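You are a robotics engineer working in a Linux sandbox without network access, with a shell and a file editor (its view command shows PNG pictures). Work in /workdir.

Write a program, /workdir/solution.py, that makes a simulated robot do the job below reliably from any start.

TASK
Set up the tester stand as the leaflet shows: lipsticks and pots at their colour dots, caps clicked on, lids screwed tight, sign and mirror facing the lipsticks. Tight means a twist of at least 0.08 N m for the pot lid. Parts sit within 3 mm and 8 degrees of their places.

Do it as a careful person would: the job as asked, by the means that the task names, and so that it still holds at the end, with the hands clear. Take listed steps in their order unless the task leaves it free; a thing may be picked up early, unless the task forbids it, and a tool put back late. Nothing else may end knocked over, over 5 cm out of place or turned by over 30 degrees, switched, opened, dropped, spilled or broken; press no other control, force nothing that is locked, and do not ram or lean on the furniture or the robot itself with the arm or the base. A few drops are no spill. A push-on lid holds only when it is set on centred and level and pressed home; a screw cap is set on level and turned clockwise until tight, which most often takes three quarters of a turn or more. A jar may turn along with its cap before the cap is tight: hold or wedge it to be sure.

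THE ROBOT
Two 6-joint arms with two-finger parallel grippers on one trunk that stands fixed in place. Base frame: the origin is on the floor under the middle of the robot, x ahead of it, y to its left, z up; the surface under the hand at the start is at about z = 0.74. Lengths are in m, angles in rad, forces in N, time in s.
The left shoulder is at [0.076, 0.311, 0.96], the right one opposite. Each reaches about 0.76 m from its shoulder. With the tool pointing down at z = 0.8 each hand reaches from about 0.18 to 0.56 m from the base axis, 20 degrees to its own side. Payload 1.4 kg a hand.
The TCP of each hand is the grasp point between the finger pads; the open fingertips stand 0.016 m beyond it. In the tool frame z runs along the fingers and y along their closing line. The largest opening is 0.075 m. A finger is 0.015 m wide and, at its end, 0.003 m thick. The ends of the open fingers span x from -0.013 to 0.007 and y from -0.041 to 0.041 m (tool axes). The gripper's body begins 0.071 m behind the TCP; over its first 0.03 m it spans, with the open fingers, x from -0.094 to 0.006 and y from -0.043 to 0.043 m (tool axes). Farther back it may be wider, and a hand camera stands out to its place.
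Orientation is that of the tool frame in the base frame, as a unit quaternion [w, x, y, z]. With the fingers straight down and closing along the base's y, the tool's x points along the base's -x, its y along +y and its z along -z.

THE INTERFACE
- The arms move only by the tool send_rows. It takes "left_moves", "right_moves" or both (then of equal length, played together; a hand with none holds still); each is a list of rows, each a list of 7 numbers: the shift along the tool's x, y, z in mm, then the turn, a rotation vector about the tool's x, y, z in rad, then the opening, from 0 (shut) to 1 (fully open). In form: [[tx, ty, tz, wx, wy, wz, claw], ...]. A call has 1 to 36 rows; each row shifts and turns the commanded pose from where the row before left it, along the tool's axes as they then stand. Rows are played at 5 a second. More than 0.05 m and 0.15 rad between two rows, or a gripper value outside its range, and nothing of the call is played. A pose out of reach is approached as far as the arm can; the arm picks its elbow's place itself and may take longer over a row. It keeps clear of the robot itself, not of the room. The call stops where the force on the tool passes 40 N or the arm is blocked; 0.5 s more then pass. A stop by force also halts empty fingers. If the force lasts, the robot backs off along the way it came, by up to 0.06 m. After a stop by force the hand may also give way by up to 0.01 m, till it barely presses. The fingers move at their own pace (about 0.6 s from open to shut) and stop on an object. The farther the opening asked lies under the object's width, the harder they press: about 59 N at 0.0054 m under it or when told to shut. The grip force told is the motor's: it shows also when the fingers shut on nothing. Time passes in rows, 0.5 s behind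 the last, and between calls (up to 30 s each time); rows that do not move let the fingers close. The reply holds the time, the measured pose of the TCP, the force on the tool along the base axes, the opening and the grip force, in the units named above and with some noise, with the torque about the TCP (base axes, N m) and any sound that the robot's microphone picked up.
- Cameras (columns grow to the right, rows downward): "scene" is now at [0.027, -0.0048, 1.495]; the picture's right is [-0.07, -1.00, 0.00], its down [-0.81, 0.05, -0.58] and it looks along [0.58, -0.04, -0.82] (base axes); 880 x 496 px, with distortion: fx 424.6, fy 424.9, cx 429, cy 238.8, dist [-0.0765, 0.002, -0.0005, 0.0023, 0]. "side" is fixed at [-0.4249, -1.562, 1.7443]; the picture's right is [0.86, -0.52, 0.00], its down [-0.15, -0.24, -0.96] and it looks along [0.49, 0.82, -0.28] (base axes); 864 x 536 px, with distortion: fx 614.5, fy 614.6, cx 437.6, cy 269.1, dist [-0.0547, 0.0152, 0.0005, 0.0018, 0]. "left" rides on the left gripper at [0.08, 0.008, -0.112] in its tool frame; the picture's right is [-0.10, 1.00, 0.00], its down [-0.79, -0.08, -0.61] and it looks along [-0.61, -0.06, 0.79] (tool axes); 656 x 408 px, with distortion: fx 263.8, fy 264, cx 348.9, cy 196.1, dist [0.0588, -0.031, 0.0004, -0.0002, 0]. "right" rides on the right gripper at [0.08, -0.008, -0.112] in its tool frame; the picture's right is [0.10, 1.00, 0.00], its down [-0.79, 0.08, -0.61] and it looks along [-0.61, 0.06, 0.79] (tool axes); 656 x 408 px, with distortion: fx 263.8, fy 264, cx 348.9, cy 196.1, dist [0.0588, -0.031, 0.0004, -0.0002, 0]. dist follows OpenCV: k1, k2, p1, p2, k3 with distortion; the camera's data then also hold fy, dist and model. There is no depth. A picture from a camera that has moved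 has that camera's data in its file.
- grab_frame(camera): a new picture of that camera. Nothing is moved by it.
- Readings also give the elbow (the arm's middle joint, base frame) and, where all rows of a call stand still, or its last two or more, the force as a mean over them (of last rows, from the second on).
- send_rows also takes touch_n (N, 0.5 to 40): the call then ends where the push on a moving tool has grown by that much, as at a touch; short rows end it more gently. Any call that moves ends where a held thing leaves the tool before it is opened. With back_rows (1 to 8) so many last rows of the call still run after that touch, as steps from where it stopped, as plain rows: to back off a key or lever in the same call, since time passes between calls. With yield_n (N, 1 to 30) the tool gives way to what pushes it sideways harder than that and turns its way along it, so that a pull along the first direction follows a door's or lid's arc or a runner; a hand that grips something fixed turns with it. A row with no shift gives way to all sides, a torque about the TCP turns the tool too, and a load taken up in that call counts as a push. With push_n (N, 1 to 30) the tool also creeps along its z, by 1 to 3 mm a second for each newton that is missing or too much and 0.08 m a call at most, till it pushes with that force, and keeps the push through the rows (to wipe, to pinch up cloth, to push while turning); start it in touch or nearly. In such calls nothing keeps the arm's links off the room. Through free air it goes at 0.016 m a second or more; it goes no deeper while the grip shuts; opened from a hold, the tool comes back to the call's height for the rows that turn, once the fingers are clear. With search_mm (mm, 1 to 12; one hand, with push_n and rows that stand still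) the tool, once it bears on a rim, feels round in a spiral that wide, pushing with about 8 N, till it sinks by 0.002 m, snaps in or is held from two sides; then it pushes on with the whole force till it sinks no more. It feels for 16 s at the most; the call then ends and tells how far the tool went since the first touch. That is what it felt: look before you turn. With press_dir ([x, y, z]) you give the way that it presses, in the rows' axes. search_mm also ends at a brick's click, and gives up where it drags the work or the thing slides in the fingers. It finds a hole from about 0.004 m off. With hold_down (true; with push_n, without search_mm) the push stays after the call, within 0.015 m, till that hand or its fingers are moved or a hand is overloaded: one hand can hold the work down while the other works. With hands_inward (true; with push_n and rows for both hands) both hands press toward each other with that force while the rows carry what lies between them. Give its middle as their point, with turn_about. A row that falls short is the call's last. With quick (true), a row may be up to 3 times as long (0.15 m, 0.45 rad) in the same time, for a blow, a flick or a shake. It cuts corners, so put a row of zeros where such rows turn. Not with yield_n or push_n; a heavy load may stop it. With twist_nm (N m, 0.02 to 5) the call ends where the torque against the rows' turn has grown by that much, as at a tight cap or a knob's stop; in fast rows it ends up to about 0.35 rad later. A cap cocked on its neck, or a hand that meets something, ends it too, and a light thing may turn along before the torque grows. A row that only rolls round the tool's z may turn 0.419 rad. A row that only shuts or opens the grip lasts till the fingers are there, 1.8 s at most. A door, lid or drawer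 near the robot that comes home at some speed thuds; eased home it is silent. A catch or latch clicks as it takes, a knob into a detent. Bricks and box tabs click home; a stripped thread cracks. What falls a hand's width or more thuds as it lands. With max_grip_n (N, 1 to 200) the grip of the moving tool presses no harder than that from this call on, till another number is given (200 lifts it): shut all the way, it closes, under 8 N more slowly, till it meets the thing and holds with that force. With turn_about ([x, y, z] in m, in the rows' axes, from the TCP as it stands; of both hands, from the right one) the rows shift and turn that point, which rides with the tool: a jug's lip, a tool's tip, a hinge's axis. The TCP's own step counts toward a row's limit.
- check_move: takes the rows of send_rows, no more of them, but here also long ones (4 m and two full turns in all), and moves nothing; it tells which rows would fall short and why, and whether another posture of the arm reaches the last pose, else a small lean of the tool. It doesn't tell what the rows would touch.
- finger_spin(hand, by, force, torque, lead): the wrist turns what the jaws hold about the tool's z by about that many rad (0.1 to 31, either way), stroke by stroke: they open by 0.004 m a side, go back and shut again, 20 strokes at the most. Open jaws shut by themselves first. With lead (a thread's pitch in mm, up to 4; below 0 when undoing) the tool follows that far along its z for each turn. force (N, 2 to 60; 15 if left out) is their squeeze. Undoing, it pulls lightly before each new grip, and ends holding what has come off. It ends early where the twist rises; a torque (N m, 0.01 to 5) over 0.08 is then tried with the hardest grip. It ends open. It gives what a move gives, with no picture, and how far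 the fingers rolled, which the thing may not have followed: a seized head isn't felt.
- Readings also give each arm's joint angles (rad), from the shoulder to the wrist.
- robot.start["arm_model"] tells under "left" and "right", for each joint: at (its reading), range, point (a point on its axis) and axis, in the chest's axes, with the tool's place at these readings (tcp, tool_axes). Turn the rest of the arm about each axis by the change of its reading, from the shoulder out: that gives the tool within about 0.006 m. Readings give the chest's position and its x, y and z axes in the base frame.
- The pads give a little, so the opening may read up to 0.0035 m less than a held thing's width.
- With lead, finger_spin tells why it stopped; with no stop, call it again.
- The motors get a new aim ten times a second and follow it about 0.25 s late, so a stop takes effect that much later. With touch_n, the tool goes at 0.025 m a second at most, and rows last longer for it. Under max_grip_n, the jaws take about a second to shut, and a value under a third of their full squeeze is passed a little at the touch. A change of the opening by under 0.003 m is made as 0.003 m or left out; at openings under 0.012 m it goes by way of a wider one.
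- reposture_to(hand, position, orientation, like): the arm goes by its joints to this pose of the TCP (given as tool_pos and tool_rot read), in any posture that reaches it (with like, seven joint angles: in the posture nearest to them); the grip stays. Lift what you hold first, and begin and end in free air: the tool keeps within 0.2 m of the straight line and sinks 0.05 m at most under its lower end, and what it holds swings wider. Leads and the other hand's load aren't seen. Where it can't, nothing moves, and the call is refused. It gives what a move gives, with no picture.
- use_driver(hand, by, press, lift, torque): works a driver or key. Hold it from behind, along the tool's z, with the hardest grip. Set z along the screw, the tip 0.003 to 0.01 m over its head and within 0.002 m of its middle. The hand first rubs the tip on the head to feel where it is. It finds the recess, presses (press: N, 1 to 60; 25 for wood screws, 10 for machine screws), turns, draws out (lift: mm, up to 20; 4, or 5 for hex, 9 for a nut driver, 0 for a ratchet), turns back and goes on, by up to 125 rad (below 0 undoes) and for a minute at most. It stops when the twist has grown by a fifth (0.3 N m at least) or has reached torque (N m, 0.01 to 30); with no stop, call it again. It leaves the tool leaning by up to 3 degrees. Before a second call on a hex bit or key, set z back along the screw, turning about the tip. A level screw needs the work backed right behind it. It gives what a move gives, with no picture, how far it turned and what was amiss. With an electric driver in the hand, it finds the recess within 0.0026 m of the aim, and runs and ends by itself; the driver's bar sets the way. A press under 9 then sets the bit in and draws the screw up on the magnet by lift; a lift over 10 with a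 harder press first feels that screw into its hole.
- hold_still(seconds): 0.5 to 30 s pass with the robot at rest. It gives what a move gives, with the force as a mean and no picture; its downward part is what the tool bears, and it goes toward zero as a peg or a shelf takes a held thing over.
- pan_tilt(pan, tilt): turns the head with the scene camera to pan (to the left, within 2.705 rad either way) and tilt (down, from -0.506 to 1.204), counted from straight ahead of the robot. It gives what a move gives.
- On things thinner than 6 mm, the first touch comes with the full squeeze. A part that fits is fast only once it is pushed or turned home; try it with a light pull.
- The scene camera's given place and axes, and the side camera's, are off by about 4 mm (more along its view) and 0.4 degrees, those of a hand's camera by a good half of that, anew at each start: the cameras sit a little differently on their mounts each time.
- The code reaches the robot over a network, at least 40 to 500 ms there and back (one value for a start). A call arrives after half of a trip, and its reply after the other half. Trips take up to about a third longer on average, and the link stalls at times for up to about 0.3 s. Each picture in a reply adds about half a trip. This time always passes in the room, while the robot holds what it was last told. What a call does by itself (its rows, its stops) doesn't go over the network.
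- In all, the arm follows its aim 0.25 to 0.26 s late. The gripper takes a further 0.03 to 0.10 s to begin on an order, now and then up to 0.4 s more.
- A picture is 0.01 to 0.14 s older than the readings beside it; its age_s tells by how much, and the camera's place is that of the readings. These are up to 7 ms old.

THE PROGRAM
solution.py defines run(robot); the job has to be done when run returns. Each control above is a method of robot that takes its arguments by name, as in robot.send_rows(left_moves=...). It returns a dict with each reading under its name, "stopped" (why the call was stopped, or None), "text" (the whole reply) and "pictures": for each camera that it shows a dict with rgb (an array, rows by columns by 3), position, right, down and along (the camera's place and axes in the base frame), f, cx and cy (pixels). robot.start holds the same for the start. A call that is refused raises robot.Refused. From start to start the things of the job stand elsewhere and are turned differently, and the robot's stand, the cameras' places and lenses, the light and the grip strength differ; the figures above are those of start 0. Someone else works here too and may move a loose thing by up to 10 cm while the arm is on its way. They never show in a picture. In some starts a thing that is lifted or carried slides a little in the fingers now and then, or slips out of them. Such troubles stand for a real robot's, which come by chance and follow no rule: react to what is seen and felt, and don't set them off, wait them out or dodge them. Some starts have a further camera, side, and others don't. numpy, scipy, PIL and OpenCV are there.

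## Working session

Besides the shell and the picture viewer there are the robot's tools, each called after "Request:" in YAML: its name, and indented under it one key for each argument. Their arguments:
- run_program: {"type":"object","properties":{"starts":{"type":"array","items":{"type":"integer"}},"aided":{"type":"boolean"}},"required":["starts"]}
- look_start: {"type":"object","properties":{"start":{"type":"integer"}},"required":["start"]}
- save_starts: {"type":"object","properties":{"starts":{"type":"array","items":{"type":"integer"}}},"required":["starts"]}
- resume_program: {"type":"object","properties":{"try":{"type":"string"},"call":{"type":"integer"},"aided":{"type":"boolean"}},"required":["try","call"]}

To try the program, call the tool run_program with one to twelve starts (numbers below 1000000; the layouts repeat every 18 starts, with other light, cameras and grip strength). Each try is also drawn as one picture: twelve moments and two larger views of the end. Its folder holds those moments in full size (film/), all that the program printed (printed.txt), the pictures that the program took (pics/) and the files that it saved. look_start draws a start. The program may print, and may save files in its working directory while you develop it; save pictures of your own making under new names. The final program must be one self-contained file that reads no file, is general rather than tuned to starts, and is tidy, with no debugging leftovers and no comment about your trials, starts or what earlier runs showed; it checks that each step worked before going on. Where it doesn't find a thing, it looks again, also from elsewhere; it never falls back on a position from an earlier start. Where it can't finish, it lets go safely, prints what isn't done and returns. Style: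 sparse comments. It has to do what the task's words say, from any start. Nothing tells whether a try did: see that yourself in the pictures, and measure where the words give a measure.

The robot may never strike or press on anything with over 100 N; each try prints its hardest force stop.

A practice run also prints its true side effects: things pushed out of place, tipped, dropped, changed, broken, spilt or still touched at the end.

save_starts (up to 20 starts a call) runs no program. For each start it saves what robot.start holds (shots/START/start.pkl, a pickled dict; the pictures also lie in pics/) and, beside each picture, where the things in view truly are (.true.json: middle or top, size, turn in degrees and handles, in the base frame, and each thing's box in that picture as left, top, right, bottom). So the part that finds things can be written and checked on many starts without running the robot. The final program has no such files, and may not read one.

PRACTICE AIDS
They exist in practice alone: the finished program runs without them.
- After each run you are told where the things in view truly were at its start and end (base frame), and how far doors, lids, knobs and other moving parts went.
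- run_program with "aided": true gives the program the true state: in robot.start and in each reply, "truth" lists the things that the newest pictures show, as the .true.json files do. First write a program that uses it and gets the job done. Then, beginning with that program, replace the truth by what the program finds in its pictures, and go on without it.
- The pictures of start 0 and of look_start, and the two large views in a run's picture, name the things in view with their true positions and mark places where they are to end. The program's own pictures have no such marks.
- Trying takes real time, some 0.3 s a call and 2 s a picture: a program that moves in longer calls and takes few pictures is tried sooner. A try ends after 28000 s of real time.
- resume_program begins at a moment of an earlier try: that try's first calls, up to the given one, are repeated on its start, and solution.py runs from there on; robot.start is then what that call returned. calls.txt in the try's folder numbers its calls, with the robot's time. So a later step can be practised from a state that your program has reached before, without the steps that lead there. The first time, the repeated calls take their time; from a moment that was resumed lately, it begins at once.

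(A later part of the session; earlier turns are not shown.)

```bash
cd /workdir; wc -l src/*.py; cat src/a_base.py src/b_arm.py
```

```text
   90 src/a_base.py
  178 src/b_arm.py
  175 src/c_view.py
  157 src/d_stand.py
  211 src/e_parts.py
  154 src/e_search.py
   53 src/f_space.py
  159 src/g_kinds.py
  151 src/h_cell.py
  162 src/i_plan.py
   52 src/j_stand.py
  178 src/k_job.py
   90 src/z_dev.py
 1810 total
"""Sets up the tester stand: pots and lids, swab cup, lipsticks and caps, mirror and sign."""
import copy
import functools
import itertools

import cv2
import numpy as np
from scipy.spatial import ConvexHull
from scipy.spatial.transform import Rotation

cv2.setNumThreads(1)

MM = 0.001
TABLE = 0.74
EX, EY, EZ = np.eye(3)


class Setback(Exception):
    """A step did not work and can be tried again."""


# ---------------------------------------------------------------- geometry

def rot(vector):
    return cv2.Rodrigues(np.asarray(vector, float))[0]


def rotvec(R):
    return Rotation.from_matrix(R).as_rotvec()


def frame(p=(0, 0, 0), R=np.eye(3)):
    T = np.eye(4)
    T[:3, :3], T[:3, 3] = R, p
    return T


def twist(x):
    return frame(x[:3], rot(x[3:]))


def untwist(T):
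    return np.r_[T[:3, 3], rotvec(T[:3, :3])]


def inv(T):
    return frame(-T[:3, 3] @ T[:3, :3], T[:3, :3].T)


def apply(T, points):
    return points @ T[:3, :3].T + T[:3, 3]


def shifted(T, by):
    return frame(T[:3, 3] + by, T[:3, :3])


def upright(x, y, z, yaw=0.0):
    return frame((x, y, z), rot(yaw * EZ))


def heading(v):
    return np.arctan2(v[1], v[0])


def wrap(angle, period=2 * np.pi):
    return (angle + period / 2) % period - period / 2


def norm(v):
    return np.linalg.norm(v, axis=-1)


def unit(v):
    return v / np.maximum(norm(v), 1e-12)[..., None]


def pointing(azimuth, tilt, roll=0.0):
    """Tool axes with the fingers leaning from straight down toward the azimuth."""
    return rot(azimuth * EZ) @ rot((np.pi - tilt) * EY) @ rot(roll * EZ)


def gauss_newton(residual, x, steps):
    for _ in range(steps):
        r = residual(x)
        J = np.stack([(residual(x + 1e-6 * e) - r) / 1e-6 for e in np.eye(len(x))], 1)
        x = x - np.linalg.lstsq(J, r, rcond=None)[0]
    return x, J


# ---------------------------------------------------------------- arms

UPPER, FORE, ELBOW = 0.264, np.hypot(0.245, 0.06), np.arctan2(0.06, 0.245)
WRIST_TO_TCP = frame((0.1663, 0, -0.044), rot(np.pi / 2 * EY))
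Q_LOW = np.array([-2.2, -1.48, 0.56, -1.49, 0.09, -2.0])
Q_HIGH = np.array([2.2, 2.0, 2.98, 1.49, 3.05, 2.0])
Q_MIDDLE = np.array([0.3, 0.65, 1.4, 0.9, 1.57, 0])
LAG = np.array([[-7, -30, -24, -17, -14, -14], [7, 23, 16, 17, 14, 14]]) * 1e-3
BACKLASH = np.array([3.5, 1.1, 0.3, 0.6, 1.9, 1.3]) * 1e-3
# joint offsets, joint gains, shift of the tool, lean of the shoulder, shift and turn of the camera
CALIBRATION_MEAN = np.array([0, 10, -10, 8, 0, 0, 0, 6, -1, -7, -1, 3, 2, 0, 0, 2, -15, 0, 0, 0, -2, 2, 1]) * 1e-3
CALIBRATION_SIGMA = np.array([12, 10, 18, 48, 32, 36, 4, 6, 5, 4, 5, 3, 6, 6, 2, 7, 7, 2, 3, 3, 4, 4, 4]) * 1e-3
OPEN = 0.075
FAST, SLOW, CREEP = 0.036, 0.012, 0.003


def forward(side, q):
    T = frame((0.06, -0.3 * side, 0.96), rot(side * q[0] * EZ)) @ frame(0.02 * EX, rot(q[1] * EY))
    T = T @ frame(UPPER * EZ, rot((q[2] - np.pi / 2) * EY)) @ frame((0.245, 0, 0.06), rot(q[3] * EY))
    return T @ frame(0.074 * EX, rot(side * (np.pi / 2 - q[4]) * EZ) @ rot(side * q[5] * EX)) @ WRIST_TO_TCP


def backward(side, T):
    wrist = T @ inv(WRIST_TO_TCP)
    w = wrist[:3, 3] - (0.06, -0.3 * side, 0.96)
    azimuth = heading(w)
    R = rot(-azimuth * EZ) @ wrist[:3, :3]
    pitch, yaw = np.arctan2(-R[2, 0], R[0, 0]), np.arcsin(np.clip(R[1, 0], -1, 1))
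    roll = np.arctan2(-R[1, 2], R[1, 1])
    x, z = np.hypot(w[0], w[1]) - 0.02 - 0.074 * np.cos(pitch), w[2] + 0.074 * np.sin(pitch)
    d = np.hypot(x, z)
    if not 0.08 < d < UPPER + FORE:
        return None
    shoulder = np.arctan2(x, z) - np.arccos((UPPER ** 2 + d * d - FORE ** 2) / (2 * UPPER * d))
    elbow = np.pi + ELBOW - np.arccos((UPPER ** 2 + FORE ** 2 - d * d) / (2 * UPPER * FORE))
    return np.array([side * azimuth, shoulder, elbow, pitch - shoulder - elbow + np.pi / 2,
                     np.pi / 2 - side * yaw, side * roll])


class Arm:
    """Joint-wise control that takes out the joints' friction, on a model calibrated by the hand camera."""

    def __init__(self, robot, name):
        self.robot, self.name = robot, name
        self.side = s = -1 if name == "left" else 1
        axes = np.array([[0.0973 * s, 0.9953, 0], [-0.7869, 0.0769 * s, -0.6123], [-0.6094, 0.0596 * s, 0.7907]])
        self.nominal_mount = frame((0.08, -0.008 * s, -0.112), rot(rotvec(axes.T)))
        self.tune(CALIBRATION_MEAN)
        self.lag = LAG.copy()
        self.read(robot.start)
        self.command, self.opening = self.q.copy(), self.width
        self.held = None

    def read(self, reply):
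        self.reply = reply
        self.width = reply[self.name + "_gripper_width"]
        self.force = np.array(reply[self.name + "_force"])
        q, p = np.delete(reply[self.name + "_joint angles"], 2), reply[self.name + "_tool_pos"]
        self.q = gauss_newton(lambda y: np.r_[(forward(self.side, y)[:3, 3] - p) * 4, y - q], q, 1)[0]

    def drag(self):
        return np.tanh((self.command - self.q) / 0.005)

    def tune(self, x):
        lean, middle = frame(R=rot(np.r_[x[15:17], 0])), forward(self.side, Q_MIDDLE)[:3, 3]
        self.shoulder = shifted(lean, middle + x[12:15] - apply(lean, forward(self.side, Q_MIDDLE + x[:6])[:3, 3]))
        self.x, self.mount = x, self.nominal_mount @ twist(x[17:])

    def model(self, q, drag):
        return self.shoulder @ forward(self.side, q + self.x[:6] + self.x[6:12] * (q - Q_MIDDLE) - BACKLASH * drag)

    def pose(self):
        return self.model(self.q, self.drag())

    def joints(self, T):
        """The readings at which the tool truly has this pose, or None if it is out of reach."""
        q = backward(self.side, inv(self.shoulder) @ T)
        if q is None:
            return None
        q = (q - self.x[:6] + self.x[6:12] * Q_MIDDLE) / (1 + self.x[6:12])
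        return q if (q > Q_LOW).all() and (q < Q_HIGH).all() else None

    def nearest(self, T):
        """Joints that bring the TCP to its place in T, with the least outward lean that this takes."""
        axis = unit(np.cross(T[:3, 3] - (0.06, -0.3 * self.side, 0), EZ))
        for lean in np.arange(0, 0.9, 0.015):
            q = self.joints(frame(T[:3, 3], rot(axis * lean) @ T[:3, :3]))
            if q is not None:
                return q
        raise Setback("a pose is out of reach")

    def send(self, commands, **options):
        """Plays one row for each joint command."""
        for first in range(0, len(commands), 36):
            chunk = commands[first:first + 36]
            poses = [forward(self.side, q) for q in [self.command, *chunk]]
            claw = float(np.clip(self.opening / OPEN, 0, 1))
            rows = [(untwist(inv(a) @ b) * [1e3, 1e3, 1e3, 1, 1, 1]).tolist() + [claw]
                    for a, b in zip(poses, poses[1:])]
            reply = self.robot.send_rows(**{self.name + "_moves": rows}, **options)
            self.command = chunk[-1]
            self.read(reply)
            if reply["stopped"] or "out of reach" in reply["text"]:
                self.anchor()
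                return reply["stopped"] or "the arm fell short"
        return None

    def anchor(self):
        """Makes the command known again after the robot has changed it by itself."""
        self.command = np.clip(self.q, Q_LOW - 0.2 * np.eye(6)[2], Q_HIGH)
        T = forward(self.side, self.command)
        self.read(self.robot.reposture_to(
            hand=self.name, position=T[:3, 3].tolist(), like=np.insert(self.command, 2, 0).tolist(),
            orientation=np.roll(Rotation.from_matrix(T[:3, :3]).as_quat(), 1).tolist()))

    def between(self, a, b, step, ease):
        A, B = forward(self.side, a), forward(self.side, b)
        rows = max(norm(B[:3, 3] - A[:3, 3]) / step, norm(rotvec(A[:3, :3].T @ B[:3, :3])) / min(0.12, step * 8),
                   np.abs(b - a).max() / 0.16, 1e-3)
        at = np.linspace(0, 1, int(np.ceil(rows)) + 1)[1:]
        if ease:
            at = np.r_[at[:-1], 1 - at[0] * np.array([0.45, 0.15, 0.03, 0] if step == FAST else [0.3, 0])]
        return [a + (b - a) * t for t in at]

    def drive(self, path, step, free=True, **options):
        """Goes through joint targets; each joint is commanded ahead by what its friction takes."""
        commands, run = [self.command], np.zeros(6)
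        last, lead = self.q, self.command - self.q
        for i, q in enumerate(path):
            moving = np.abs(q - last) > 1e-4
            ahead = np.where(moving, np.where(q > last, self.lag[1], self.lag[0]), lead)
            if step < FAST and np.abs(ahead - lead).max() > 0.01:
                commands.append(last + ahead)
            commands += self.between(commands[-1], q + ahead, step, i == len(path) - 1 and step > CREEP)
            run = np.where(run * (q - last) < 0, 0, run) + q - last
            last, lead = q, ahead
        stopped = self.send(commands[1:], **options)
        if free and step < FAST and not stopped:
            learn = np.array([run < -0.008, run > 0.008])
            self.lag += 0.7 * learn * np.clip(self.command - self.q - self.lag, -0.012, 0.012)
            self.lag = np.clip(self.lag, LAG - 0.7 * LAG[1], LAG + 0.7 * LAG[1])
        return stopped

    def move(self, poses, step=FAST, **options):
        stopped = self.drive([self.nearest(T) for T in poses], step, **options)
        if stopped:
            raise Setback("the arm was stopped: " + stopped)

    def line(self, T, step=SLOW, run_up=None, **options):
        """Goes straight to T, or by way of T shifted by run_up; joints that would hardly move are left alone."""
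        start = self.pose() if run_up is None else shifted(T, run_up)
        d = untwist(inv(start) @ T)
        count = int(norm(d[:3]) / 0.03 + norm(d[3:]) / 0.3) + 1
        path = np.array([self.nearest(start @ twist(d * i / count)) for i in range(run_up is None, count + 1)])
        path = np.where(np.ptp(path, axis=0) < 0.006, path[-1], path)
        change = path - (self.q - BACKLASH * self.drag())
        change[:, np.abs(change).max(0) < (0.002, 0.002, 0.002, 0.002, 0.002, 0.008)] = 0
        return self.drive(self.q + change, step, **options)

    def grip(self, opening, force=200, rows=1):
        self.opening = opening
        self.send([self.command] * rows, max_grip_n=force)
        return self.width

    def look(self):
        for _ in range(3):
            view = View(self.robot.grab_frame(camera=self.name)["pictures"][self.name])
            if norm(untwist(inv(view.T) @ forward(self.side, self.q) @ self.nominal_mount)[3:]) < 0.009:
                break
            print("moving")
            self.send([self.command])
        view.q, view.drag, view.width = self.q, self.drag(), self.width
        view.tool = self.pose()
        view.T = view.tool @ self.mount
        view.hide_fingers()
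        return view
```

```bash
cd /workdir; cat src/k_job.py; cat exp/e9.py; cat exp/e10.py; cat build.sh; cat src/z_dev.py
```

```text
# ---------------------------------------------------------------- the job

class Job(Cell):
    def prepare(self):
        for arm in self.arms.values():
            arm.anchor()
            arm.opening = OPEN
            self.park(arm)
        view = self.locate_stand()
        for name, arm in self.arms.items():
            self.sight_fingers(arm)
            self.sight_stand(arm, SIGHTS)
            self.survey(arm, [kind for kind in KINDS if kind.hand == name], [view])

    def shift_stand(self, goal):
        plans = [plan for arm in self.arms.values() if (plan := plan_shift(self.table, arm, goal))]
        if not plans:
            raise Setback("the stand is out of reach")
        cost, arm, path, grip, opening, width = min(plans, key=lambda plan: plan[0])
        print("stand grip", arm.name, cost, grip[:3, 3], np.degrees(np.arccos(-grip[2, 2])), width)
        arm.opening = opening
        self.travel(arm, shifted(path[0] @ grip, 0.03 * EZ))
        for height in (0.018, 0):
            arm.line(shifted(self.see_stand(arm.look()) @ grip, height * EZ))
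        self.see_stand(arm.look())
        try:
            if abs(arm.grip(0) - width) > 0.005:
                raise Setback("the grip missed the stand")
            arm.line(shifted(arm.pose(), 0.016 * EZ))
            arm.move([shifted(T @ grip, 0.018 * EZ) for T in path[1:]], 0.02)
        finally:
            self.descend(arm, arm.pose()[2, 3] - grip[2, 3] - TABLE)
            self.release(arm, opening)

    def bring_stand(self):
        goal = work_place(self.table)
        for _ in range(5):
            off = untwist(inv(goal) @ self.table.stand)
            print("stand off", off)
            if norm(off[:2]) < 0.02 and abs(off[5]) < 0.12:
                break
            try:
                self.shift_stand(goal)
            except Setback as setback:
                print(setback)
            self.locate_stand()
        for arm in self.arms.values():
            self.sight_stand(arm, SIGHTS[:3])

    def descend(self, arm, depth, step=SLOW):
        if depth > 0:
            arm.line(shifted(arm.pose(), -depth * EZ), step)

    def release(self, arm, opening):
        """Takes the strain off the arm, opens the fingers and draws them back."""
        arm.send([arm.q + np.clip(arm.command - arm.q, *arm.lag / 2)])
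        arm.held = None
        arm.grip(opening)
        T = arm.pose()
        for back in (0.04, 0.028, 0.015):
            if arm.joints(shifted(T, way_out(T) * back)) is not None:
                return arm.line(shifted(T, way_out(T) * back))

    def see_hold(self, arm, view):
        """Finds how the part sits in the fingers."""
        part = arm.held
        T, score = fit_shape(part.shape, view, view.tool @ arm.grasped, view.tool[:3, :3], (0.004, 0.0003, 0.001), (0.004, 0.015, 0.004))
        print("hold", round(score, 2), (untwist(inv(view.tool) @ T @ inv(arm.hold)) * 1e3).round(1), "foot", ((inv(view.tool) @ T)[:3, 3] - arm.hold[:3, 3]) * 1e3)
        arm.hold, part.T = inv(view.tool) @ T, T

    def take(self, arm, part, seat, plan):
        """Grasps and lifts the part; returns the plan as it stands after a close look."""
        arm.opening = OPEN
        T, before = part.T @ plan[1].G, part.T
        height = TABLE + (0.125 if part.kind in HOLDERS else 0.088)
        self.travel(arm, arm.model(self.raised(arm, shifted(T, way_out(T) * 0.02), height), 0))
        if not self.table.spot(part, arm.look()):
            raise Setback("the %s is not where it was" % part.kind.name)
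        moved = untwist(inv(before) @ part.T)
        if norm(moved[:3]) > 0.003 or norm(moved[3:]) > 0.08 or arm.joints(part.T @ plan[1].G) is None:
            plan = Planner(self.table, arm, part).plan(seat)
            if not plan:
                raise Setback("the %s is out of reach" % part.kind.name)
        grasp = plan[1]
        print("take", part.kind.name, round(plan[0], 2), plan[3], "lean", np.degrees(np.arctan2(-grasp.square[2, 0], -grasp.square[2, 2])).round(), "skew", grasp.skew, grasp.opening, grasp.height)
        arm.opening = grasp.opening
        T = part.T @ grasp.G
        self.travel(arm, shifted(T, way_out(T) * 0.045))
        for back in (0.02, 0):
            if arm.line(shifted(part.T @ grasp.G, way_out(T) * back)):
                raise Setback("the hand was stopped near the " + part.kind.name)
            if not self.table.sharpen(part, arm.look()):
                raise Setback("the %s is not where it was" % part.kind.name)
        miss = untwist(inv(arm.pose()) @ part.T @ grasp.G)
        print("miss", (miss * 1e3).round(1))
        if norm(miss[:3]) > 2 * MM:
            arm.line(part.T @ grasp.G)
            miss = untwist(inv(arm.pose()) @ part.T @ grasp.G)
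            print("miss", (miss * 1e3).round(1))
        width = arm.grip(0, part.kind.squeeze)
        print("width", width, arm.reply[arm.name + "_gripper_force"])
        if not -0.0045 < width - grasp.width < 0.002:
            self.release(arm, grasp.opening)
            raise Setback("the grip missed the " + part.kind.name)
        miss = untwist(inv(arm.pose()) @ part.T @ grasp.G)
        arm.held, arm.hold = part, twist(miss * (1, 0, 1, 0, 1, 0)) @ inv(grasp.square)
        arm.grasped = arm.hold
        arm.line(shifted(arm.pose(), 0.018 * EZ))
        self.see_hold(arm, arm.look())
        return plan

    def set_down(self, arm, goal, grasp):
        part = arm.held
        self.travel(arm, shifted(goal, 0.018 * EZ) @ inv(arm.hold))
        self.see_hold(arm, arm.look())
        arm.line(shifted(goal, -1.5 * MM * EZ) @ inv(arm.hold))
        print("down", (untwist(inv(goal) @ arm.pose() @ arm.hold) * 1e3).round(1))
        self.release(arm, round(grasp.width + 0.012, 3))
        part.T = goal

    def over_seat(self, arm, rim):
        """Looks; returns the pose of the held part at the seat's rim, and how far its foot is from there."""
        view = arm.look()
        self.see_hold(arm, view)
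        goal = self.see_stand(view) @ rim
        off = untwist(inv(goal) @ arm.held.T)
        print("off", (off * 1e3).round(1))
        return goal, off[:3]

    def insert(self, arm, seat, goal, grasp):
        rim = seat.T @ upright(0, 0, seat.depth, heading((inv(self.table.stand) @ goal)[:3, 0]))
        self.travel(arm, shifted(self.table.stand @ rim, 0.02 * EZ) @ inv(arm.hold))
        goal, off = self.over_seat(arm, rim)
        probe = min(seat.reach(grasp), 0.008)
        for attempt in range(4):
            arm.line(shifted(goal, 4 * MM * EZ) @ inv(arm.hold))
            goal, off = self.over_seat(arm, rim)
            arm.line(shifted(goal, -probe * EZ) @ inv(arm.hold), CREEP)
            goal, off = self.over_seat(arm, rim)
            print("force", arm.force)
            if off[2] < -probe / 2:
                break
        else:
            raise Setback("the %s does not go in" % seat.kind.name)
        self.descend(arm, off[2] + seat.reach(grasp))

    def place(self, part, seat, plan):
        arm = self.arms[part.kind.hand]
        cost, grasp, goal, final = self.take(arm, part, seat, plan)
        if not final:
            return self.set_down(arm, goal, grasp)
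        self.insert(arm, seat, goal, grasp)
        self.release(arm, round(grasp.width + 0.009, 3))
        part.T, part.seat = self.table.stand @ seat.T @ frame(R=(inv(self.table.stand) @ goal)[:3, :3]), seat
        view = arm.look()
        stand = self.see_stand(view)
        T, found = fit_shape(part.shape, view, stand @ inv(self.table.stand) @ part.T, np.eye(3), (0.0005, 0.0005, 0.01), (0.02, 0.02, 0.02))
        print("seated", round(found, 2), (untwist(inv(stand @ seat.T) @ T) * 1e3).round(1))

    def fill(self, seats):
        for seat in seats:
            arm = self.arms[seat.kind.hand]
            for _ in range(4):
                if any(part.seat is seat for part in self.table.parts):
                    break
                plans = [(plan, part) for part in self.table.loose(seat.kind) if (plan := Planner(self.table, arm, part).plan(seat))]
                if not plans:
                    print("no plan", seat.kind.name)
                    break
                plan, part = min(plans, key=lambda pair: pair[0][0])
                print("=====", seat.kind.name, "call", len(self.robot.log) - 1, self.robot.clock)
                self.place(part, seat, plan)


def run(robot):
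    job = Job(robot)
    job.prepare()
    job.bring_stand()
def insert(self, arm, seat, goal, grasp):
    rim = seat.T @ upright(0, 0, seat.depth, heading((inv(self.table.stand) @ goal)[:3, 0]))
    goal = self.table.stand @ rim
    rng=np.random.default_rng(len(self.robot.log))
    def at(s,z,tilt,u,e=0): return frame(goal[:3,3]+(s*u+z*EZ+e)*MM, rot(np.cross(EZ,u)*tilt)@goal[:3,:3]) @ inv(arm.hold)
    u=unit((np.array([0.06,-0.3*arm.side,0])-goal[:3,3])*(1,1,0))
    self.travel(arm, at(0,14,0.2,u))
    goal, off = self.over_seat(arm, rim)
    def report(tag,look=True):
        nonlocal goal,off
        if look: goal=self.see_stand(arm.look())@rim
        arm.held.T=arm.pose()@arm.hold;off=(inv(goal)@arm.held.T)[:3,3]
        o=goal[:3,:3]@off*1e3
        print('TRIAL',tag,'e',np.array([e@u,e@np.cross(EZ,u)]).round(1),'off',np.array([o@u,o@np.cross(EZ,u),o[2]]).round(1),arm.force, arm.q[2].round(2),self.robot.clock)
        return off[2]<-.0022
    def joint_step(v,js):
        J=np.stack([(arm.model(arm.q+1e-4*np.eye(6)[j],0)@arm.hold-arm.model(arm.q,0)@arm.hold)[:2,3]/1e-4 for j in js],1)
        d=np.zeros(6);d[js]=np.linalg.solve(J,v[:2]);return d
    for trial in range(14):
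        e=np.r_[rng.normal(0,.7,2),0]*(trial<5)
        t=0.18 if trial%2 else 0.25
        arm.move([at(-3,16,t,u,e)],0.02,free=False)
        arm.move([at(-3,7,t,u,e)],0.004)
        report('   hover',False)
        arm.move([at(-3,-2,t,u,e)],0.004,free=False)
        report('   touch',False)
        c=arm.command;sh=joint_step(u*.015,[3,4]);down=arm.joints(at(0,-5,t,u))-arm.joints(at(0,0,t,u))
        arm.send([c+sh*.5,c+sh,c+sh,c+sh+down/2,c+sh+down,c+sh+down,c+sh/2+down,c+sh/4+down])
        ok=report('M4 %g'%t)
        if trial>=5 and ok: break
        arm.line(shifted(arm.pose(),(0.008-off[2])*EZ),free=False)
    if not ok: raise Setback('no')
    arm.move([at(0,-9,t/2,u),at(0,-seat.reach(grasp)/MM,0,u)],0.004,free=False)
    report('end')
Job.insert=insert
def run(robot):
    job = Job(robot)
    load_state(job)
    for k in LIPSTICKS: k.squeeze=40
    job.fill(STEPS[3][1:])
    save_state(job,'sticks')
    job.park(job.active)
def both(arm,tag):
    c=arm.command.copy();L=[]
    for s in (1,-1):
        d=s*np.array([.05,.08,.08,-.08,.05,.05])
        arm.send([c+(-d)*.5,c-d,c-d]+[c-d+d*t for t in np.linspace(0,1,6)]);L.append((arm.command-arm.q)*1e3)
    print(tag,'mid',((L[0]+L[1])/2).round(0),'half',((L[0]-L[1])/2).round(0),'xyz',((forward(arm.side,c)-forward(arm.side,c-(L[0]+L[1])/2e3))[:3,3]*1e3).round(1),'q',c.round(2))
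def run(robot):
    job = Job(robot)
    load_state(job)
    arm=job.arms['left']
    T=frame((.29,-.05,.88),pointing(-1,0.1))
    job.travel(arm,T)
    both(arm,'start');both(arm,'start')
    for k in range(4):
        for i in range(5):
            arm.move([T@twist(np.array([0,0,.01,0,.25,0])),T@twist(np.array([0.005,0,.02,0,0.1,0])),T],0.004)
        both(arm,'cycles')
    for k in range(2):
        for i in range(3):
            arm.move([frame((.5,.2,.88),pointing(0,0.1,1)),T])
        both(arm,'far')
    arm.anchor();both(arm,'anchored');both(arm,'anchored')
#!/bin/bash
# build.sh [experiment file]: assembles solution.py
cd /workdir; cat src/[a-y]_*.py $1 src/z_dev.py > solution.py; python -c "import ast;ast.parse(open('solution.py').read())"
_print, _dbg, _rec = print, None, [None]


def print(*a):
    global _dbg
    _dbg = _dbg or open('dbg.txt', 'w')
    _print(*a, file=_dbg, flush=True)


class Recorder:
    """Development only: keeps every call and reply."""
    def __init__(s, robot):
        s.robot, s.Refused, s.log = robot, robot.Refused, []
        s.start, s.clock = robot.start, robot.start['clock']
        s.truth = robot.start.get('truth')
        s.log.append(('start', {}, s.pack(robot.start)))
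    def pack(s, r):
        r = dict(r)
        r['pictures'] = {c: {**p, 'rgb': cv2.imencode('.png', p['rgb'])[1]} for c, p in (r.get('pictures') or {}).items() if c != 'side'}
        return r
    def __getattr__(s, name):
        def call(**k):
            r = getattr(s.robot, name)(**k)
            s.log.append((name, k, s.pack(r)))
            if r.get('truth') and k.get('camera') == 'scene': s.truth = r['truth']
            s.clock = r.get('clock', getattr(s, 'clock', 0))
            if r.get('stopped'): print('STOPPED', len(s.log) - 1, r['stopped'])
            if 'out of reach' in r['text']: print('SHORT', len(s.log) - 1, [l for l in r['text'].split('\n') if 'out of reach' in l][0][55:])
            for line in r['text'].split('\n'):
                if 'sound' in line or 'hear' in line: print('SOUND', len(s.log) - 1, line)
            return r
        return call


_run = run


def run(robot):
    import pickle, traceback, time
    np.set_printoptions(precision=4, suppress=True, linewidth=170)
    rec = _rec[0] = Recorder(robot)
    try:
        _run(rec)
    except Exception:
        print(traceback.format_exc()); _print(traceback.format_exc()[-600:])
    finally:
        print('cpu', round(time.process_time()), 'calls', len(rec.log))
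        pickle.dump(rec.log, open('log.pkl', 'wb'))


def save_state(job, name):
    import pickle
    t, seats = job.table, [s for step in STEPS for s in step]
    pickle.dump(dict(
        arms={h: dict(x=a.x, lag=a.lag, command=a.command, opening=a.opening, q=a.q, width=a.width, sightings=job.sightings[a],
                      held=a.held and t.parts.index(a.held), hold=getattr(a, 'hold', None)) for h, a in job.arms.items()},
        active=job.active and job.active.name, head=job.head, stands=job.stands,
        table={k: v for k, v in t.__dict__.items() if k != 'parts'},
        parts=[(p.kind.name, p.T, p.seat and seats.index(p.seat)) for p in t.parts]), open(name + '.state', 'wb'))
    print('STATE', name, 'call', len(job.robot.log) - 1, job.robot.clock)


def load_state(job, pattern='*/*'):
    import pickle, glob
    found = [(sum(norm(v['q'] - job.arms[h].q) for h, v in d['arms'].items()), f, d) for f in sorted(glob.glob('/workdir/runs/' + pattern + '.state'))[::-1] for d in [pickle.load(open(f, 'rb'))]]
    gap, f, d = min(found, key=lambda x: x[0])
    print('LOADED', f, gap)
    seats = [s for step in STEPS for s in step]
    t = job.table = Table.__new__(Table)
    t.__dict__.update(d['table']); t.parts = []
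    for name, T, seat in d['parts']:
        t.parts.append(Part([k for k in KINDS + [HOOPS] if k.name == name][0], T)); t.parts[-1].seat = None if seat is None else seats[seat]
    for h, v in d['arms'].items():
        a = job.arms[h]; a.tune(v['x']); job.sightings[a] = v['sightings']
        a.lag, a.command, a.opening, a.q, a.width, a.hold = v['lag'], v['command'], v['opening'], v['q'], v['width'], v['hold']
        a.held = None if v['held'] is None else t.parts[v['held']]
    job.active, job.head, job.stands = job.arms.get(d['active']), d['head'], d['stands']


_fit_shape, _fits = fit_shape, []


def fit_shape(shape, view, T, *a, **k):
    import pickle, inspect
    out = _fit_shape(shape, view, T, *a, **k)
    name = [x.name for x in KINDS + [HOOPS] if x.shape is shape][0]
    with open('fits.pkl', 'ab') as f:
        pickle.dump(dict(who=inspect.stack(0)[1].function, name=name, T0=T, T=out[0], call=_rec[0] and len(_rec[0].log) - 1,
                         view={k: v for k, v in view.__dict__.items() if k not in ('rgb', 'free')}, free=cv2.imencode('.png', view.free)[1]), f)
    return out
```

```bash
cd /workdir; cat src/f_space.py src/g_kinds.py src/h_cell.py
```

```text
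# ---------------------------------------------------------------- free space

def solid(T, size, cylinder=False):
    """An obstacle that stands on the origin of T."""
    return inv(T @ frame(size[2] / 2 * EZ)), np.array(size) / 2, cylinder


def block(low, high, T=np.eye(4)):
    low, high = np.array(low), np.array(high)
    return solid(T @ frame(np.r_[(low + high)[:2] / 2, low[2]]), high - low)


def distances(points, obstacle):
    back, half, cylinder = obstacle
    p = np.abs(apply(back, points))
    if cylinder:
        p = np.stack([np.hypot(p[..., 0], p[..., 1]), 0 * p[..., 0], p[..., 2]], -1)
    return norm(np.maximum(p - half, 0)) + np.minimum((p - half).max(-1), 0)


def clearance(points, obstacles, enough=0.03):
    low, high = points.min(0), points.max(0)
    middle, radius = (low + high) / 2, norm(high - low) / 2 + enough
    near = [(back, half, cylinder) for back, half, cylinder in obstacles
            if (np.abs(back[:3, :3] @ middle + back[:3, 3]) < half + radius).all()]
    return min([enough] + [distances(points, obstacle).min() for obstacle in near])


@functools.lru_cache(32)
def hand_points(opening):
    """Points on the surface of the fingers, the gripper's body and the camera, in the tool frame."""
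    points = []
    for z in np.array([16, 10, 3, -4, -12, -20, -28, -37, -47, -56]) * MM:
        back, thick = (np.interp(-z, -FINGER[:, 0], FINGER[:, i]) for i in (1, 2))
        for x in np.linspace(back, FINGER_FRONT, int((FINGER_FRONT - back) / 0.011) + 2):
            points += [(x, side * (opening / 2 + y), z) for side in (-1, 1) for y in (0, thick)]
    points += itertools.product(np.linspace(-0.094, 0.006, 8), np.linspace(-0.046, 0.046, 8), (-0.06,))
    points += itertools.product(np.linspace(-0.096, 0.008, 6), (-0.05, 0, 0.05), (-0.075, -0.095))
    points += itertools.product((-0.096, -0.07, -0.015), (-0.025, 0, 0.025), (-0.115, -0.15))
    points += itertools.product((0.07, 0.087, 0.104), (-0.02, 0, 0.02), (-0.104, -0.136))
    points += [(x, 0, -0.118) for x in (0.01, 0.03, 0.05)]
    return np.array(points)


def wrist_points(arm, q):
    """Points on the wrist's motors, which do not roll with the tool."""
    points = itertools.product((-0.135, -0.1, -0.044, -0.015), (-0.028, 0.028), (-0.138, -0.195))
    return apply(arm.model(np.r_[q[:5], 0], 0), np.array(list(points)))


ROBOT_PLATE = block((-0.2, -0.44, 0.83), (0.17, 0.44, 0.9))


# ---------------------------------------------------------------- the parts and their places

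class Kind:
    """A sort of part. Holds are pairs of height and width in mm; only the first serves to seat it."""

    def __init__(self, name, shape, hand, holds, squeeze, lean, clue=None, tilts=(0,), count=1):
        self.name, self.shape, self.hand, self.holds, self.squeeze = name, shape, hand, holds, squeeze
        self.lean, self.clue, self.tilts, self.count = lean, clue, tilts, count


POTS = [Kind(shade + " pot", pot(shade), "right", [(23, 35.6), (34, 29)], 30, 30, ("white", [0.042], shade))
        for shade in ("green", "yellow", "blue")]
LIDS = Kind("lid", LID, "right", [(8.5, 32)], 20, 0, ("gold", [0.013], None), count=3)
SWAB_CUP = Kind("swab cup", CUP, "right", [(36, 32.8), (26, 32.8), (44, 32.8), (13, 32.8)], 30, 30, ("copper", [0.027], None),
                (0, 50, 90))
LIPSTICKS = [Kind(shade + " lipstick", lipstick(shade), "left", [(23, 18.6), (15, 18.6), (39, 14.6)], 20, 30,
                  ("gold", [0.013, 0.042], shade), (0, 30, 60, 90))
             for shade in ("red", "orange", "pink", "purple", "brown")]
CAPS = Kind("cap", CAP, "left", [(28, 20), (20, 20), (35, 20)], 14, 20, ("clear", [0.017, 0.049], None), (0, 90, 180), 5)
THE_MIRROR = Kind("mirror", MIRROR, "right", [], 30, 30)
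THE_SIGN = Kind("sign", SIGN, "left", [], 30, 30)
HOOPS = Kind("hoop", HOOP, "left", [], 0, 0, ("wood", [0.014], "mat"), count=5)
KINDS = [THE_MIRROR, THE_SIGN, *POTS, SWAB_CUP, LIDS, *(LIPSTICKS[i] for i in (0, 2, 3, 1, 4)), CAPS]
HOLDERS = {THE_SIGN: (0, (-0.001, 0.089, 0.006)), THE_MIRROR: (1, (0.044, 0.089, 0.006))}


class Seat:
    """A place in the stand's frame, with the height at which a part's foot first meets it."""

    def __init__(self, kind, x, y, floor, rim):
        self.kind, self.T, self.depth = kind, frame(np.array([x, y, floor]) * MM), (rim - floor) * MM

    def reach(self, grasp):
        """How deep the part goes in before the fingers have to let go."""
        return self.depth if self.kind in (LIDS, CAPS) else min(self.depth, grasp.height - 9 * MM)


HOLE_FLOOR, SLOT_FLOOR = 10, 20
STEPS = [[Seat(kind, x, POCKET_Y, DECK, POCKET_TOP) for kind, x in zip(POTS, POCKETS)],
         [Seat(LIDS, x, POCKET_Y, DECK + 29, DECK + 36) for x in POCKETS],
         [Seat(SWAB_CUP, RING, POCKET_Y, DECK, POCKET_TOP)],
         [Seat(kind, x, HOLE_Y, HOLE_FLOOR, STEP_TOP) for kind, x in zip(LIPSTICKS, HOLES)],
         [Seat(CAPS, x, HOLE_Y, HOLE_FLOOR + 30, HOLE_FLOOR + 68) for x in HOLES],
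         [Seat(THE_MIRROR, 86, SLOT_Y, SLOT_FLOOR, RAIL_TOP)],
         [Seat(THE_SIGN, -48, SLOT_Y, SLOT_FLOOR, RAIL_TOP)]]


class Part:
    def __init__(self, kind, T):
        self.kind, self.shape, self.T, self.seat = kind, kind.shape, T, None

    def middle(self):
        return apply(self.T, self.shape.middle)

    def solid(self):
        return solid(self.T, np.maximum(self.shape.size, (0, 0.01, 0)), self.shape.round)

    def hide(self, view):
        view.hide(apply(self.T, self.shape.hull), 1)


class Table:
    """What is known of the things on the table."""

    def __init__(self, view, stand):
        self.stand, self.parts = stand, []
        self.mats = find_mats(view)
        bins = [find_fixture(view, BIN, apply(mat, np.array([x, -0.035, 0])), 0.008)[0]
                for mat, x in zip(self.mats, (-0.241, 0.241))]
        self.leaflet = find_fixture(view, LEAFLET, (self.mats[0] + self.mats[1])[:2, 3] / 2 + (0.24, 0), 0.07,
                                    np.radians(30), (-0.08, -0.04, 0, 0.04, 0.08))[0]
        self.fixed = [ROBOT_PLATE, block((-0.21, 0, 0), (0.21, 0.1, 0.3), self.leaflet)]
        self.fixed += [solid(T, BIN.size + (0.004, 0.004, 0.004)) for T in bins]

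    def place_stand(self, T):
        T = flattened(T)
        for part in self.parts:
            if part.seat:
                part.T = T @ inv(self.stand) @ part.T
        self.stand = T

    def obstacles(self, *without):
        boxes = [block(low, high, self.stand) for low, high in STAND_OUTLINE]
        return self.fixed + boxes + [part.solid() for part in self.parts if part not in without]

    def loose(self, kind):
        return [part for part in self.parts if part.kind is kind and not part.seat]

    def holder(self, kind):
        mat, at = HOLDERS[kind]
        return self.mats[mat] @ frame(at)

    def identify(self, views, kinds):
        """Finds the loose parts of these kinds anew."""
        views = [view.copy() for view in views]
        self.parts = [part for part in self.parts if part.seat or part.kind not in kinds]
        for part, view in itertools.product(self.parts, views):
            if part.seat or part.kind is THE_MIRROR:
                part.hide(view)
        for kind in kinds:
            wanted = kind.count - sum(part.kind is kind for part in self.parts)
            if kind in (CAPS, HOOPS):
                for view in views:
                    view.hide(apply(self.stand, STAND.hull), 1)
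                    view.hide(apply(self.leaflet, LEAFLET.hull), 1)
                    for part in self.parts:
                        part.hide(view)
            if not wanted:
                continue
            if kind in HOLDERS:
                found = [find_plate(kind.shape, views, self.holder(kind), 0.009)]
            else:
                found = [search(kind.shape, views, self.mats, xy, kind.tilts)
                         for xy in likely_spots(views, kind.clue, self.obstacles(), 3 * wanted + 1)]
            for score, T in sorted(found, key=lambda pair: -pair[0]):
                if wanted and score > (0.15 if kind in HOLDERS else 0.3) and clearance(apply(T, kind.shape.middle[None]), self.obstacles()) > 0.002:
                    wanted -= 1
                    self.parts.append(Part(kind, T))
                    print("found", kind.name, round(score, 2), self.parts[-1].middle(), T[:3, 2].round(2))
                    for view in views if kind is not THE_SIGN else ():
                        self.parts[-1].hide(view)

    def unhidden(self, view, part):
        """The view without what stands before the part."""
        view, eye = view.copy(), view.T[:3, 3]
        for other in self.parts:
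            if other is not part and other.kind is not HOOPS and 0.03 < norm(other.middle() - eye) < norm(part.middle() - eye):
                other.hide(view)
        return view

    def spot(self, part, view):
        """Finds the part anew near where it was; tells whether it is there."""
        views, R = [self.unhidden(view, part)], part.T[:3, :3]
        if part.kind in HOLDERS:
            score, T = find_plate(part.shape, views, part.T, 0.009)
        else:
            tilt = np.degrees(np.arccos(np.clip(R[2, 2], -1, 1)))
            leaning = bool(abs(wrap(tilt, 90)) > 7)
            tilt = tilt if leaning else round(tilt / 90) * 90
            angles = np.array([heading(R[:, 2] if tilt % 180 else R[:, 0]), np.radians(tilt)])
            centre = part.middle()
            for step in (0.003, 0.002, 0.001):
                score, centre, angles, _ = climb(part.shape, views, self.mats, centre, angles, step, leaning)
            other = search(part.shape, views, self.mats, centre[:2], part.kind.tilts)
            print("spot", part.kind.name, round(score, 2), round(other[0], 2), (centre - part.middle()) * 1e3)
            score, T = other if other[0] > score + 0.1 else (score, posed(part.shape, centre, attitude(*angles)))
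        if score > 0.28:
            part.T = T
        return score > 0.28

    def sharpen(self, part, view):
        """Fits the part's edges; tells whether it is still there."""
        view = self.unhidden(view, part)
        lean = 0.05 if abs(wrap(np.arccos(np.clip(part.T[2, 2], -1, 1)), np.pi / 2)) > 0.1 else 0.008
        T, score = fit_shape(part.shape, view, part.T, np.eye(3), (0.004, 0.004, 0.001), (lean, lean, 0.1))
        print("sharpen", round(score, 2), (apply(T, part.shape.middle) - part.middle()) * 1e3)
        if score > 0.22:
            part.T = T
        return score > 0.22
# ---------------------------------------------------------------- moving and looking

SAFE = TABLE + 0.135
LOOSE = (0.05, 0.05, 0.05, 0.2, 0.2, 0.2)
# azimuth from the arm's own direction, tilt, roll (degrees), distance, place along the stand
SIGHTS = ((0, 10, 0, 0.16, 0), (0, 10, 55, 0.13, 0.05), (25, 25, -40, 0.13, -0.05), (-25, 25, -70, 0.13, 0.04),
          (0, 35, 20, 0.17, -0.03))
# place ahead of the mat's middle and outward from it, azimuth
SURVEY = ((-0.24, 0, 0), (-0.1, 0.04, 25), (-0.08, -0.08, -20), (0.02, -0.07, 20), (0.03, 0.06, -25))


class Cell:
    """The robot, moving over the table and looking at it."""

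    def __init__(self, robot):
        self.robot = robot
        self.arms = {name: Arm(robot, name) for name in ("left", "right")}
        self.active, self.table, self.head = None, None, np.eye(4)
        self.stands, self.sightings = [], {arm: [] for arm in self.arms.values()}

    def outline(self, arm):
        points = hand_points(arm.opening)
        return np.vstack([points, apply(arm.hold, arm.held.shape.hull)]) if arm.held else points

    def raised(self, arm, T, height):
        """Joints for T lifted until hand and load are this high."""
        for _ in range(2):
            q = arm.nearest(shifted(T, max(0, height - apply(T, self.outline(arm))[:, 2].min()) * EZ))
            T = arm.model(q, 0)
        return q

    def route(self, arm, T):
        """Joint targets for the lowest way to T that passes well over everything."""
        goal = arm.nearest(T)
        obstacles, points = self.table.obstacles(arm.held) if self.table else [], self.outline(arm)
        options = []
        for height in TABLE + np.array([0.06, 0.085, 0.11, 0.135, 0.17] if self.table else [0.17]):
            up, over = self.raised(arm, arm.pose(), height), self.raised(arm, T, height)
            count = int(np.abs(over - up).max() / 0.25) + 1
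            across = [self.raised(arm, arm.model(up + (over - up) * i / count, 0), height) for i in range(1, count)]
            way = [up, *across, over]
            gap = min(clearance(apply(arm.model(a + (b - a) * t, 0), points), obstacles, 0.018)
                      for a, b in zip(way, way[1:]) for t in (0, 0.25, 0.5, 0.75, 1))
            options.append((gap, way))
            if gap >= 0.018:
                break
        path = [arm.q]
        for q in max(options, key=lambda option: option[0])[1] + [goal]:
            if np.abs(q - path[-1]).max() > 0.012:
                path.append(q)
        return path[1:-1] + [goal]

    def travel(self, arm, T):
        if self.active not in (None, arm):
            self.park(self.active)
        self.active = arm
        stopped = arm.drive(self.route(arm, T), FAST)
        if stopped:
            raise Setback("the arm was stopped on its way: " + stopped)

    def park(self, arm):
        self.active = arm
        self.travel(arm, frame((0.24, -0.52 * arm.side, 0.97), pointing(-0.8 * arm.side, 0.1)))
        self.active = None

    def overview(self):
        if self.active:
            self.park(self.active)
        view = View(self.robot.grab_frame(camera="scene")["pictures"]["scene"])
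        view.T = self.head @ view.T
        return view

    def locate_stand(self):
        for pan, tilt in ((-0.08, 1.0), (0.1, 1.1), (-0.25, 0.9)):
            if pan != -0.08 or not self.table:
                self.robot.pan_tilt(pan=pan, tilt=tilt)
            view = self.overview()
            T = find_stand(view)
            if T is None:
                continue
            if not self.table:
                self.head = flattened(T) @ inv(T)
                view.T = self.head @ view.T
                self.table = Table(view, flattened(T))
            self.table.place_stand(T)
            return view
        raise Setback("the stand is not to be seen")

    def facing(self, arm, target, azimuth=0.0, tilt=0.0, roll=0.0, distance=0.13):
        """A reachable pose from which the hand camera sees the target clear of the fingers."""
        radial = heading(target - (0.06, -0.3 * arm.side, 0))
        for more in np.radians(np.arange(0, 50, 5)):
            R = pointing(radial + azimuth, tilt + more, roll)
            T = frame(target - R[:, 2] * distance, R)
            T = shifted(T, max(0, SAFE - apply(T, self.outline(arm))[:, 2].min()) * EZ)
            if arm.joints(T) is not None and clearance(apply(T, self.outline(arm)), self.table.obstacles()) > 0.015:
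                return T
        return None

    def sight_fingers(self, arm):
        self.travel(arm, frame((0.3, -0.25 * arm.side, 0.93), pointing(0, -0.15)))
        view = arm.look()
        seen, H, share = fit_fingers(view)
        if share > 0.6:
            self.sightings[arm].append(sighting(None, view, seen, H, (2e-4, 2e-4, 2e-4, 5e-3, 5e-3, 5e-3)))

    def sight_stand(self, arm, sights):
        """Looks at the stand from several sides and calibrates the arm on it."""
        stand, sightings, seen_count = self.table.stand, self.sightings[arm], 0
        self.stands.append(stand)
        for azimuth, tilt, roll, distance, along in sights:
            T = self.facing(arm, apply(stand, np.array([along, 0, 0.03])), *np.radians((azimuth, tilt, roll)), distance)
            if T is None:
                continue
            self.travel(arm, T)
            view = arm.look()
            for slide in (24, 55) if len(sightings) > 2 else (55,):
                seen, H, share = fit_stand(view, stand, LOOSE, slide)
                if share > 0.6:
                    sightings.append(sighting(len(self.stands) - 1, view, seen, H, (3e-4,) * 3 + (1e-3,) * 3))
                    misfit = calibrate(arm, sightings, self.stands)
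                    print(arm.name, round(share, 2), (untwist(inv(stand) @ seen) * 1e3).round(1), misfit.round(0))
                    seen_count += misfit[-1] < 15
                    break
        return seen_count

    def survey(self, arm, kinds, views):
        """Looks over the arm's side of the table and finds these kinds of parts anew."""
        mat, views = self.table.mats[arm.side > 0], list(views)
        arm.opening = OPEN
        for ahead, outward, azimuth in SURVEY:
            target = mat[:3, 3] + (ahead, -outward * arm.side, 0.01)
            T = self.facing(arm, target, np.radians(azimuth) * arm.side, distance=0.15)
            if T is not None:
                self.travel(arm, T)
                views.append(arm.look())
        self.table.identify(views, kinds)

    def see_stand(self, view):
        """The stand's pose in this view's own terms."""
        view = view.copy()
        for part in self.table.parts:
            if (part.T[:3, 3] - view.T[:3, 3]) @ view.T[:3, 2] > 0.02:
                part.hide(view)
        for slide in (0, 12):
            T, _, share = fit_stand(view, self.table.stand, (0.004, 0.004, 0.002, 0.005, 0.005, 0.02), slide)
            if share > 0.55:
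                print("stand", round(share, 2), (untwist(inv(self.table.stand) @ T) * 1e3).round(1))
                self.table.place_stand(T)
                return T
        raise Setback("the stand is not where it was")
```

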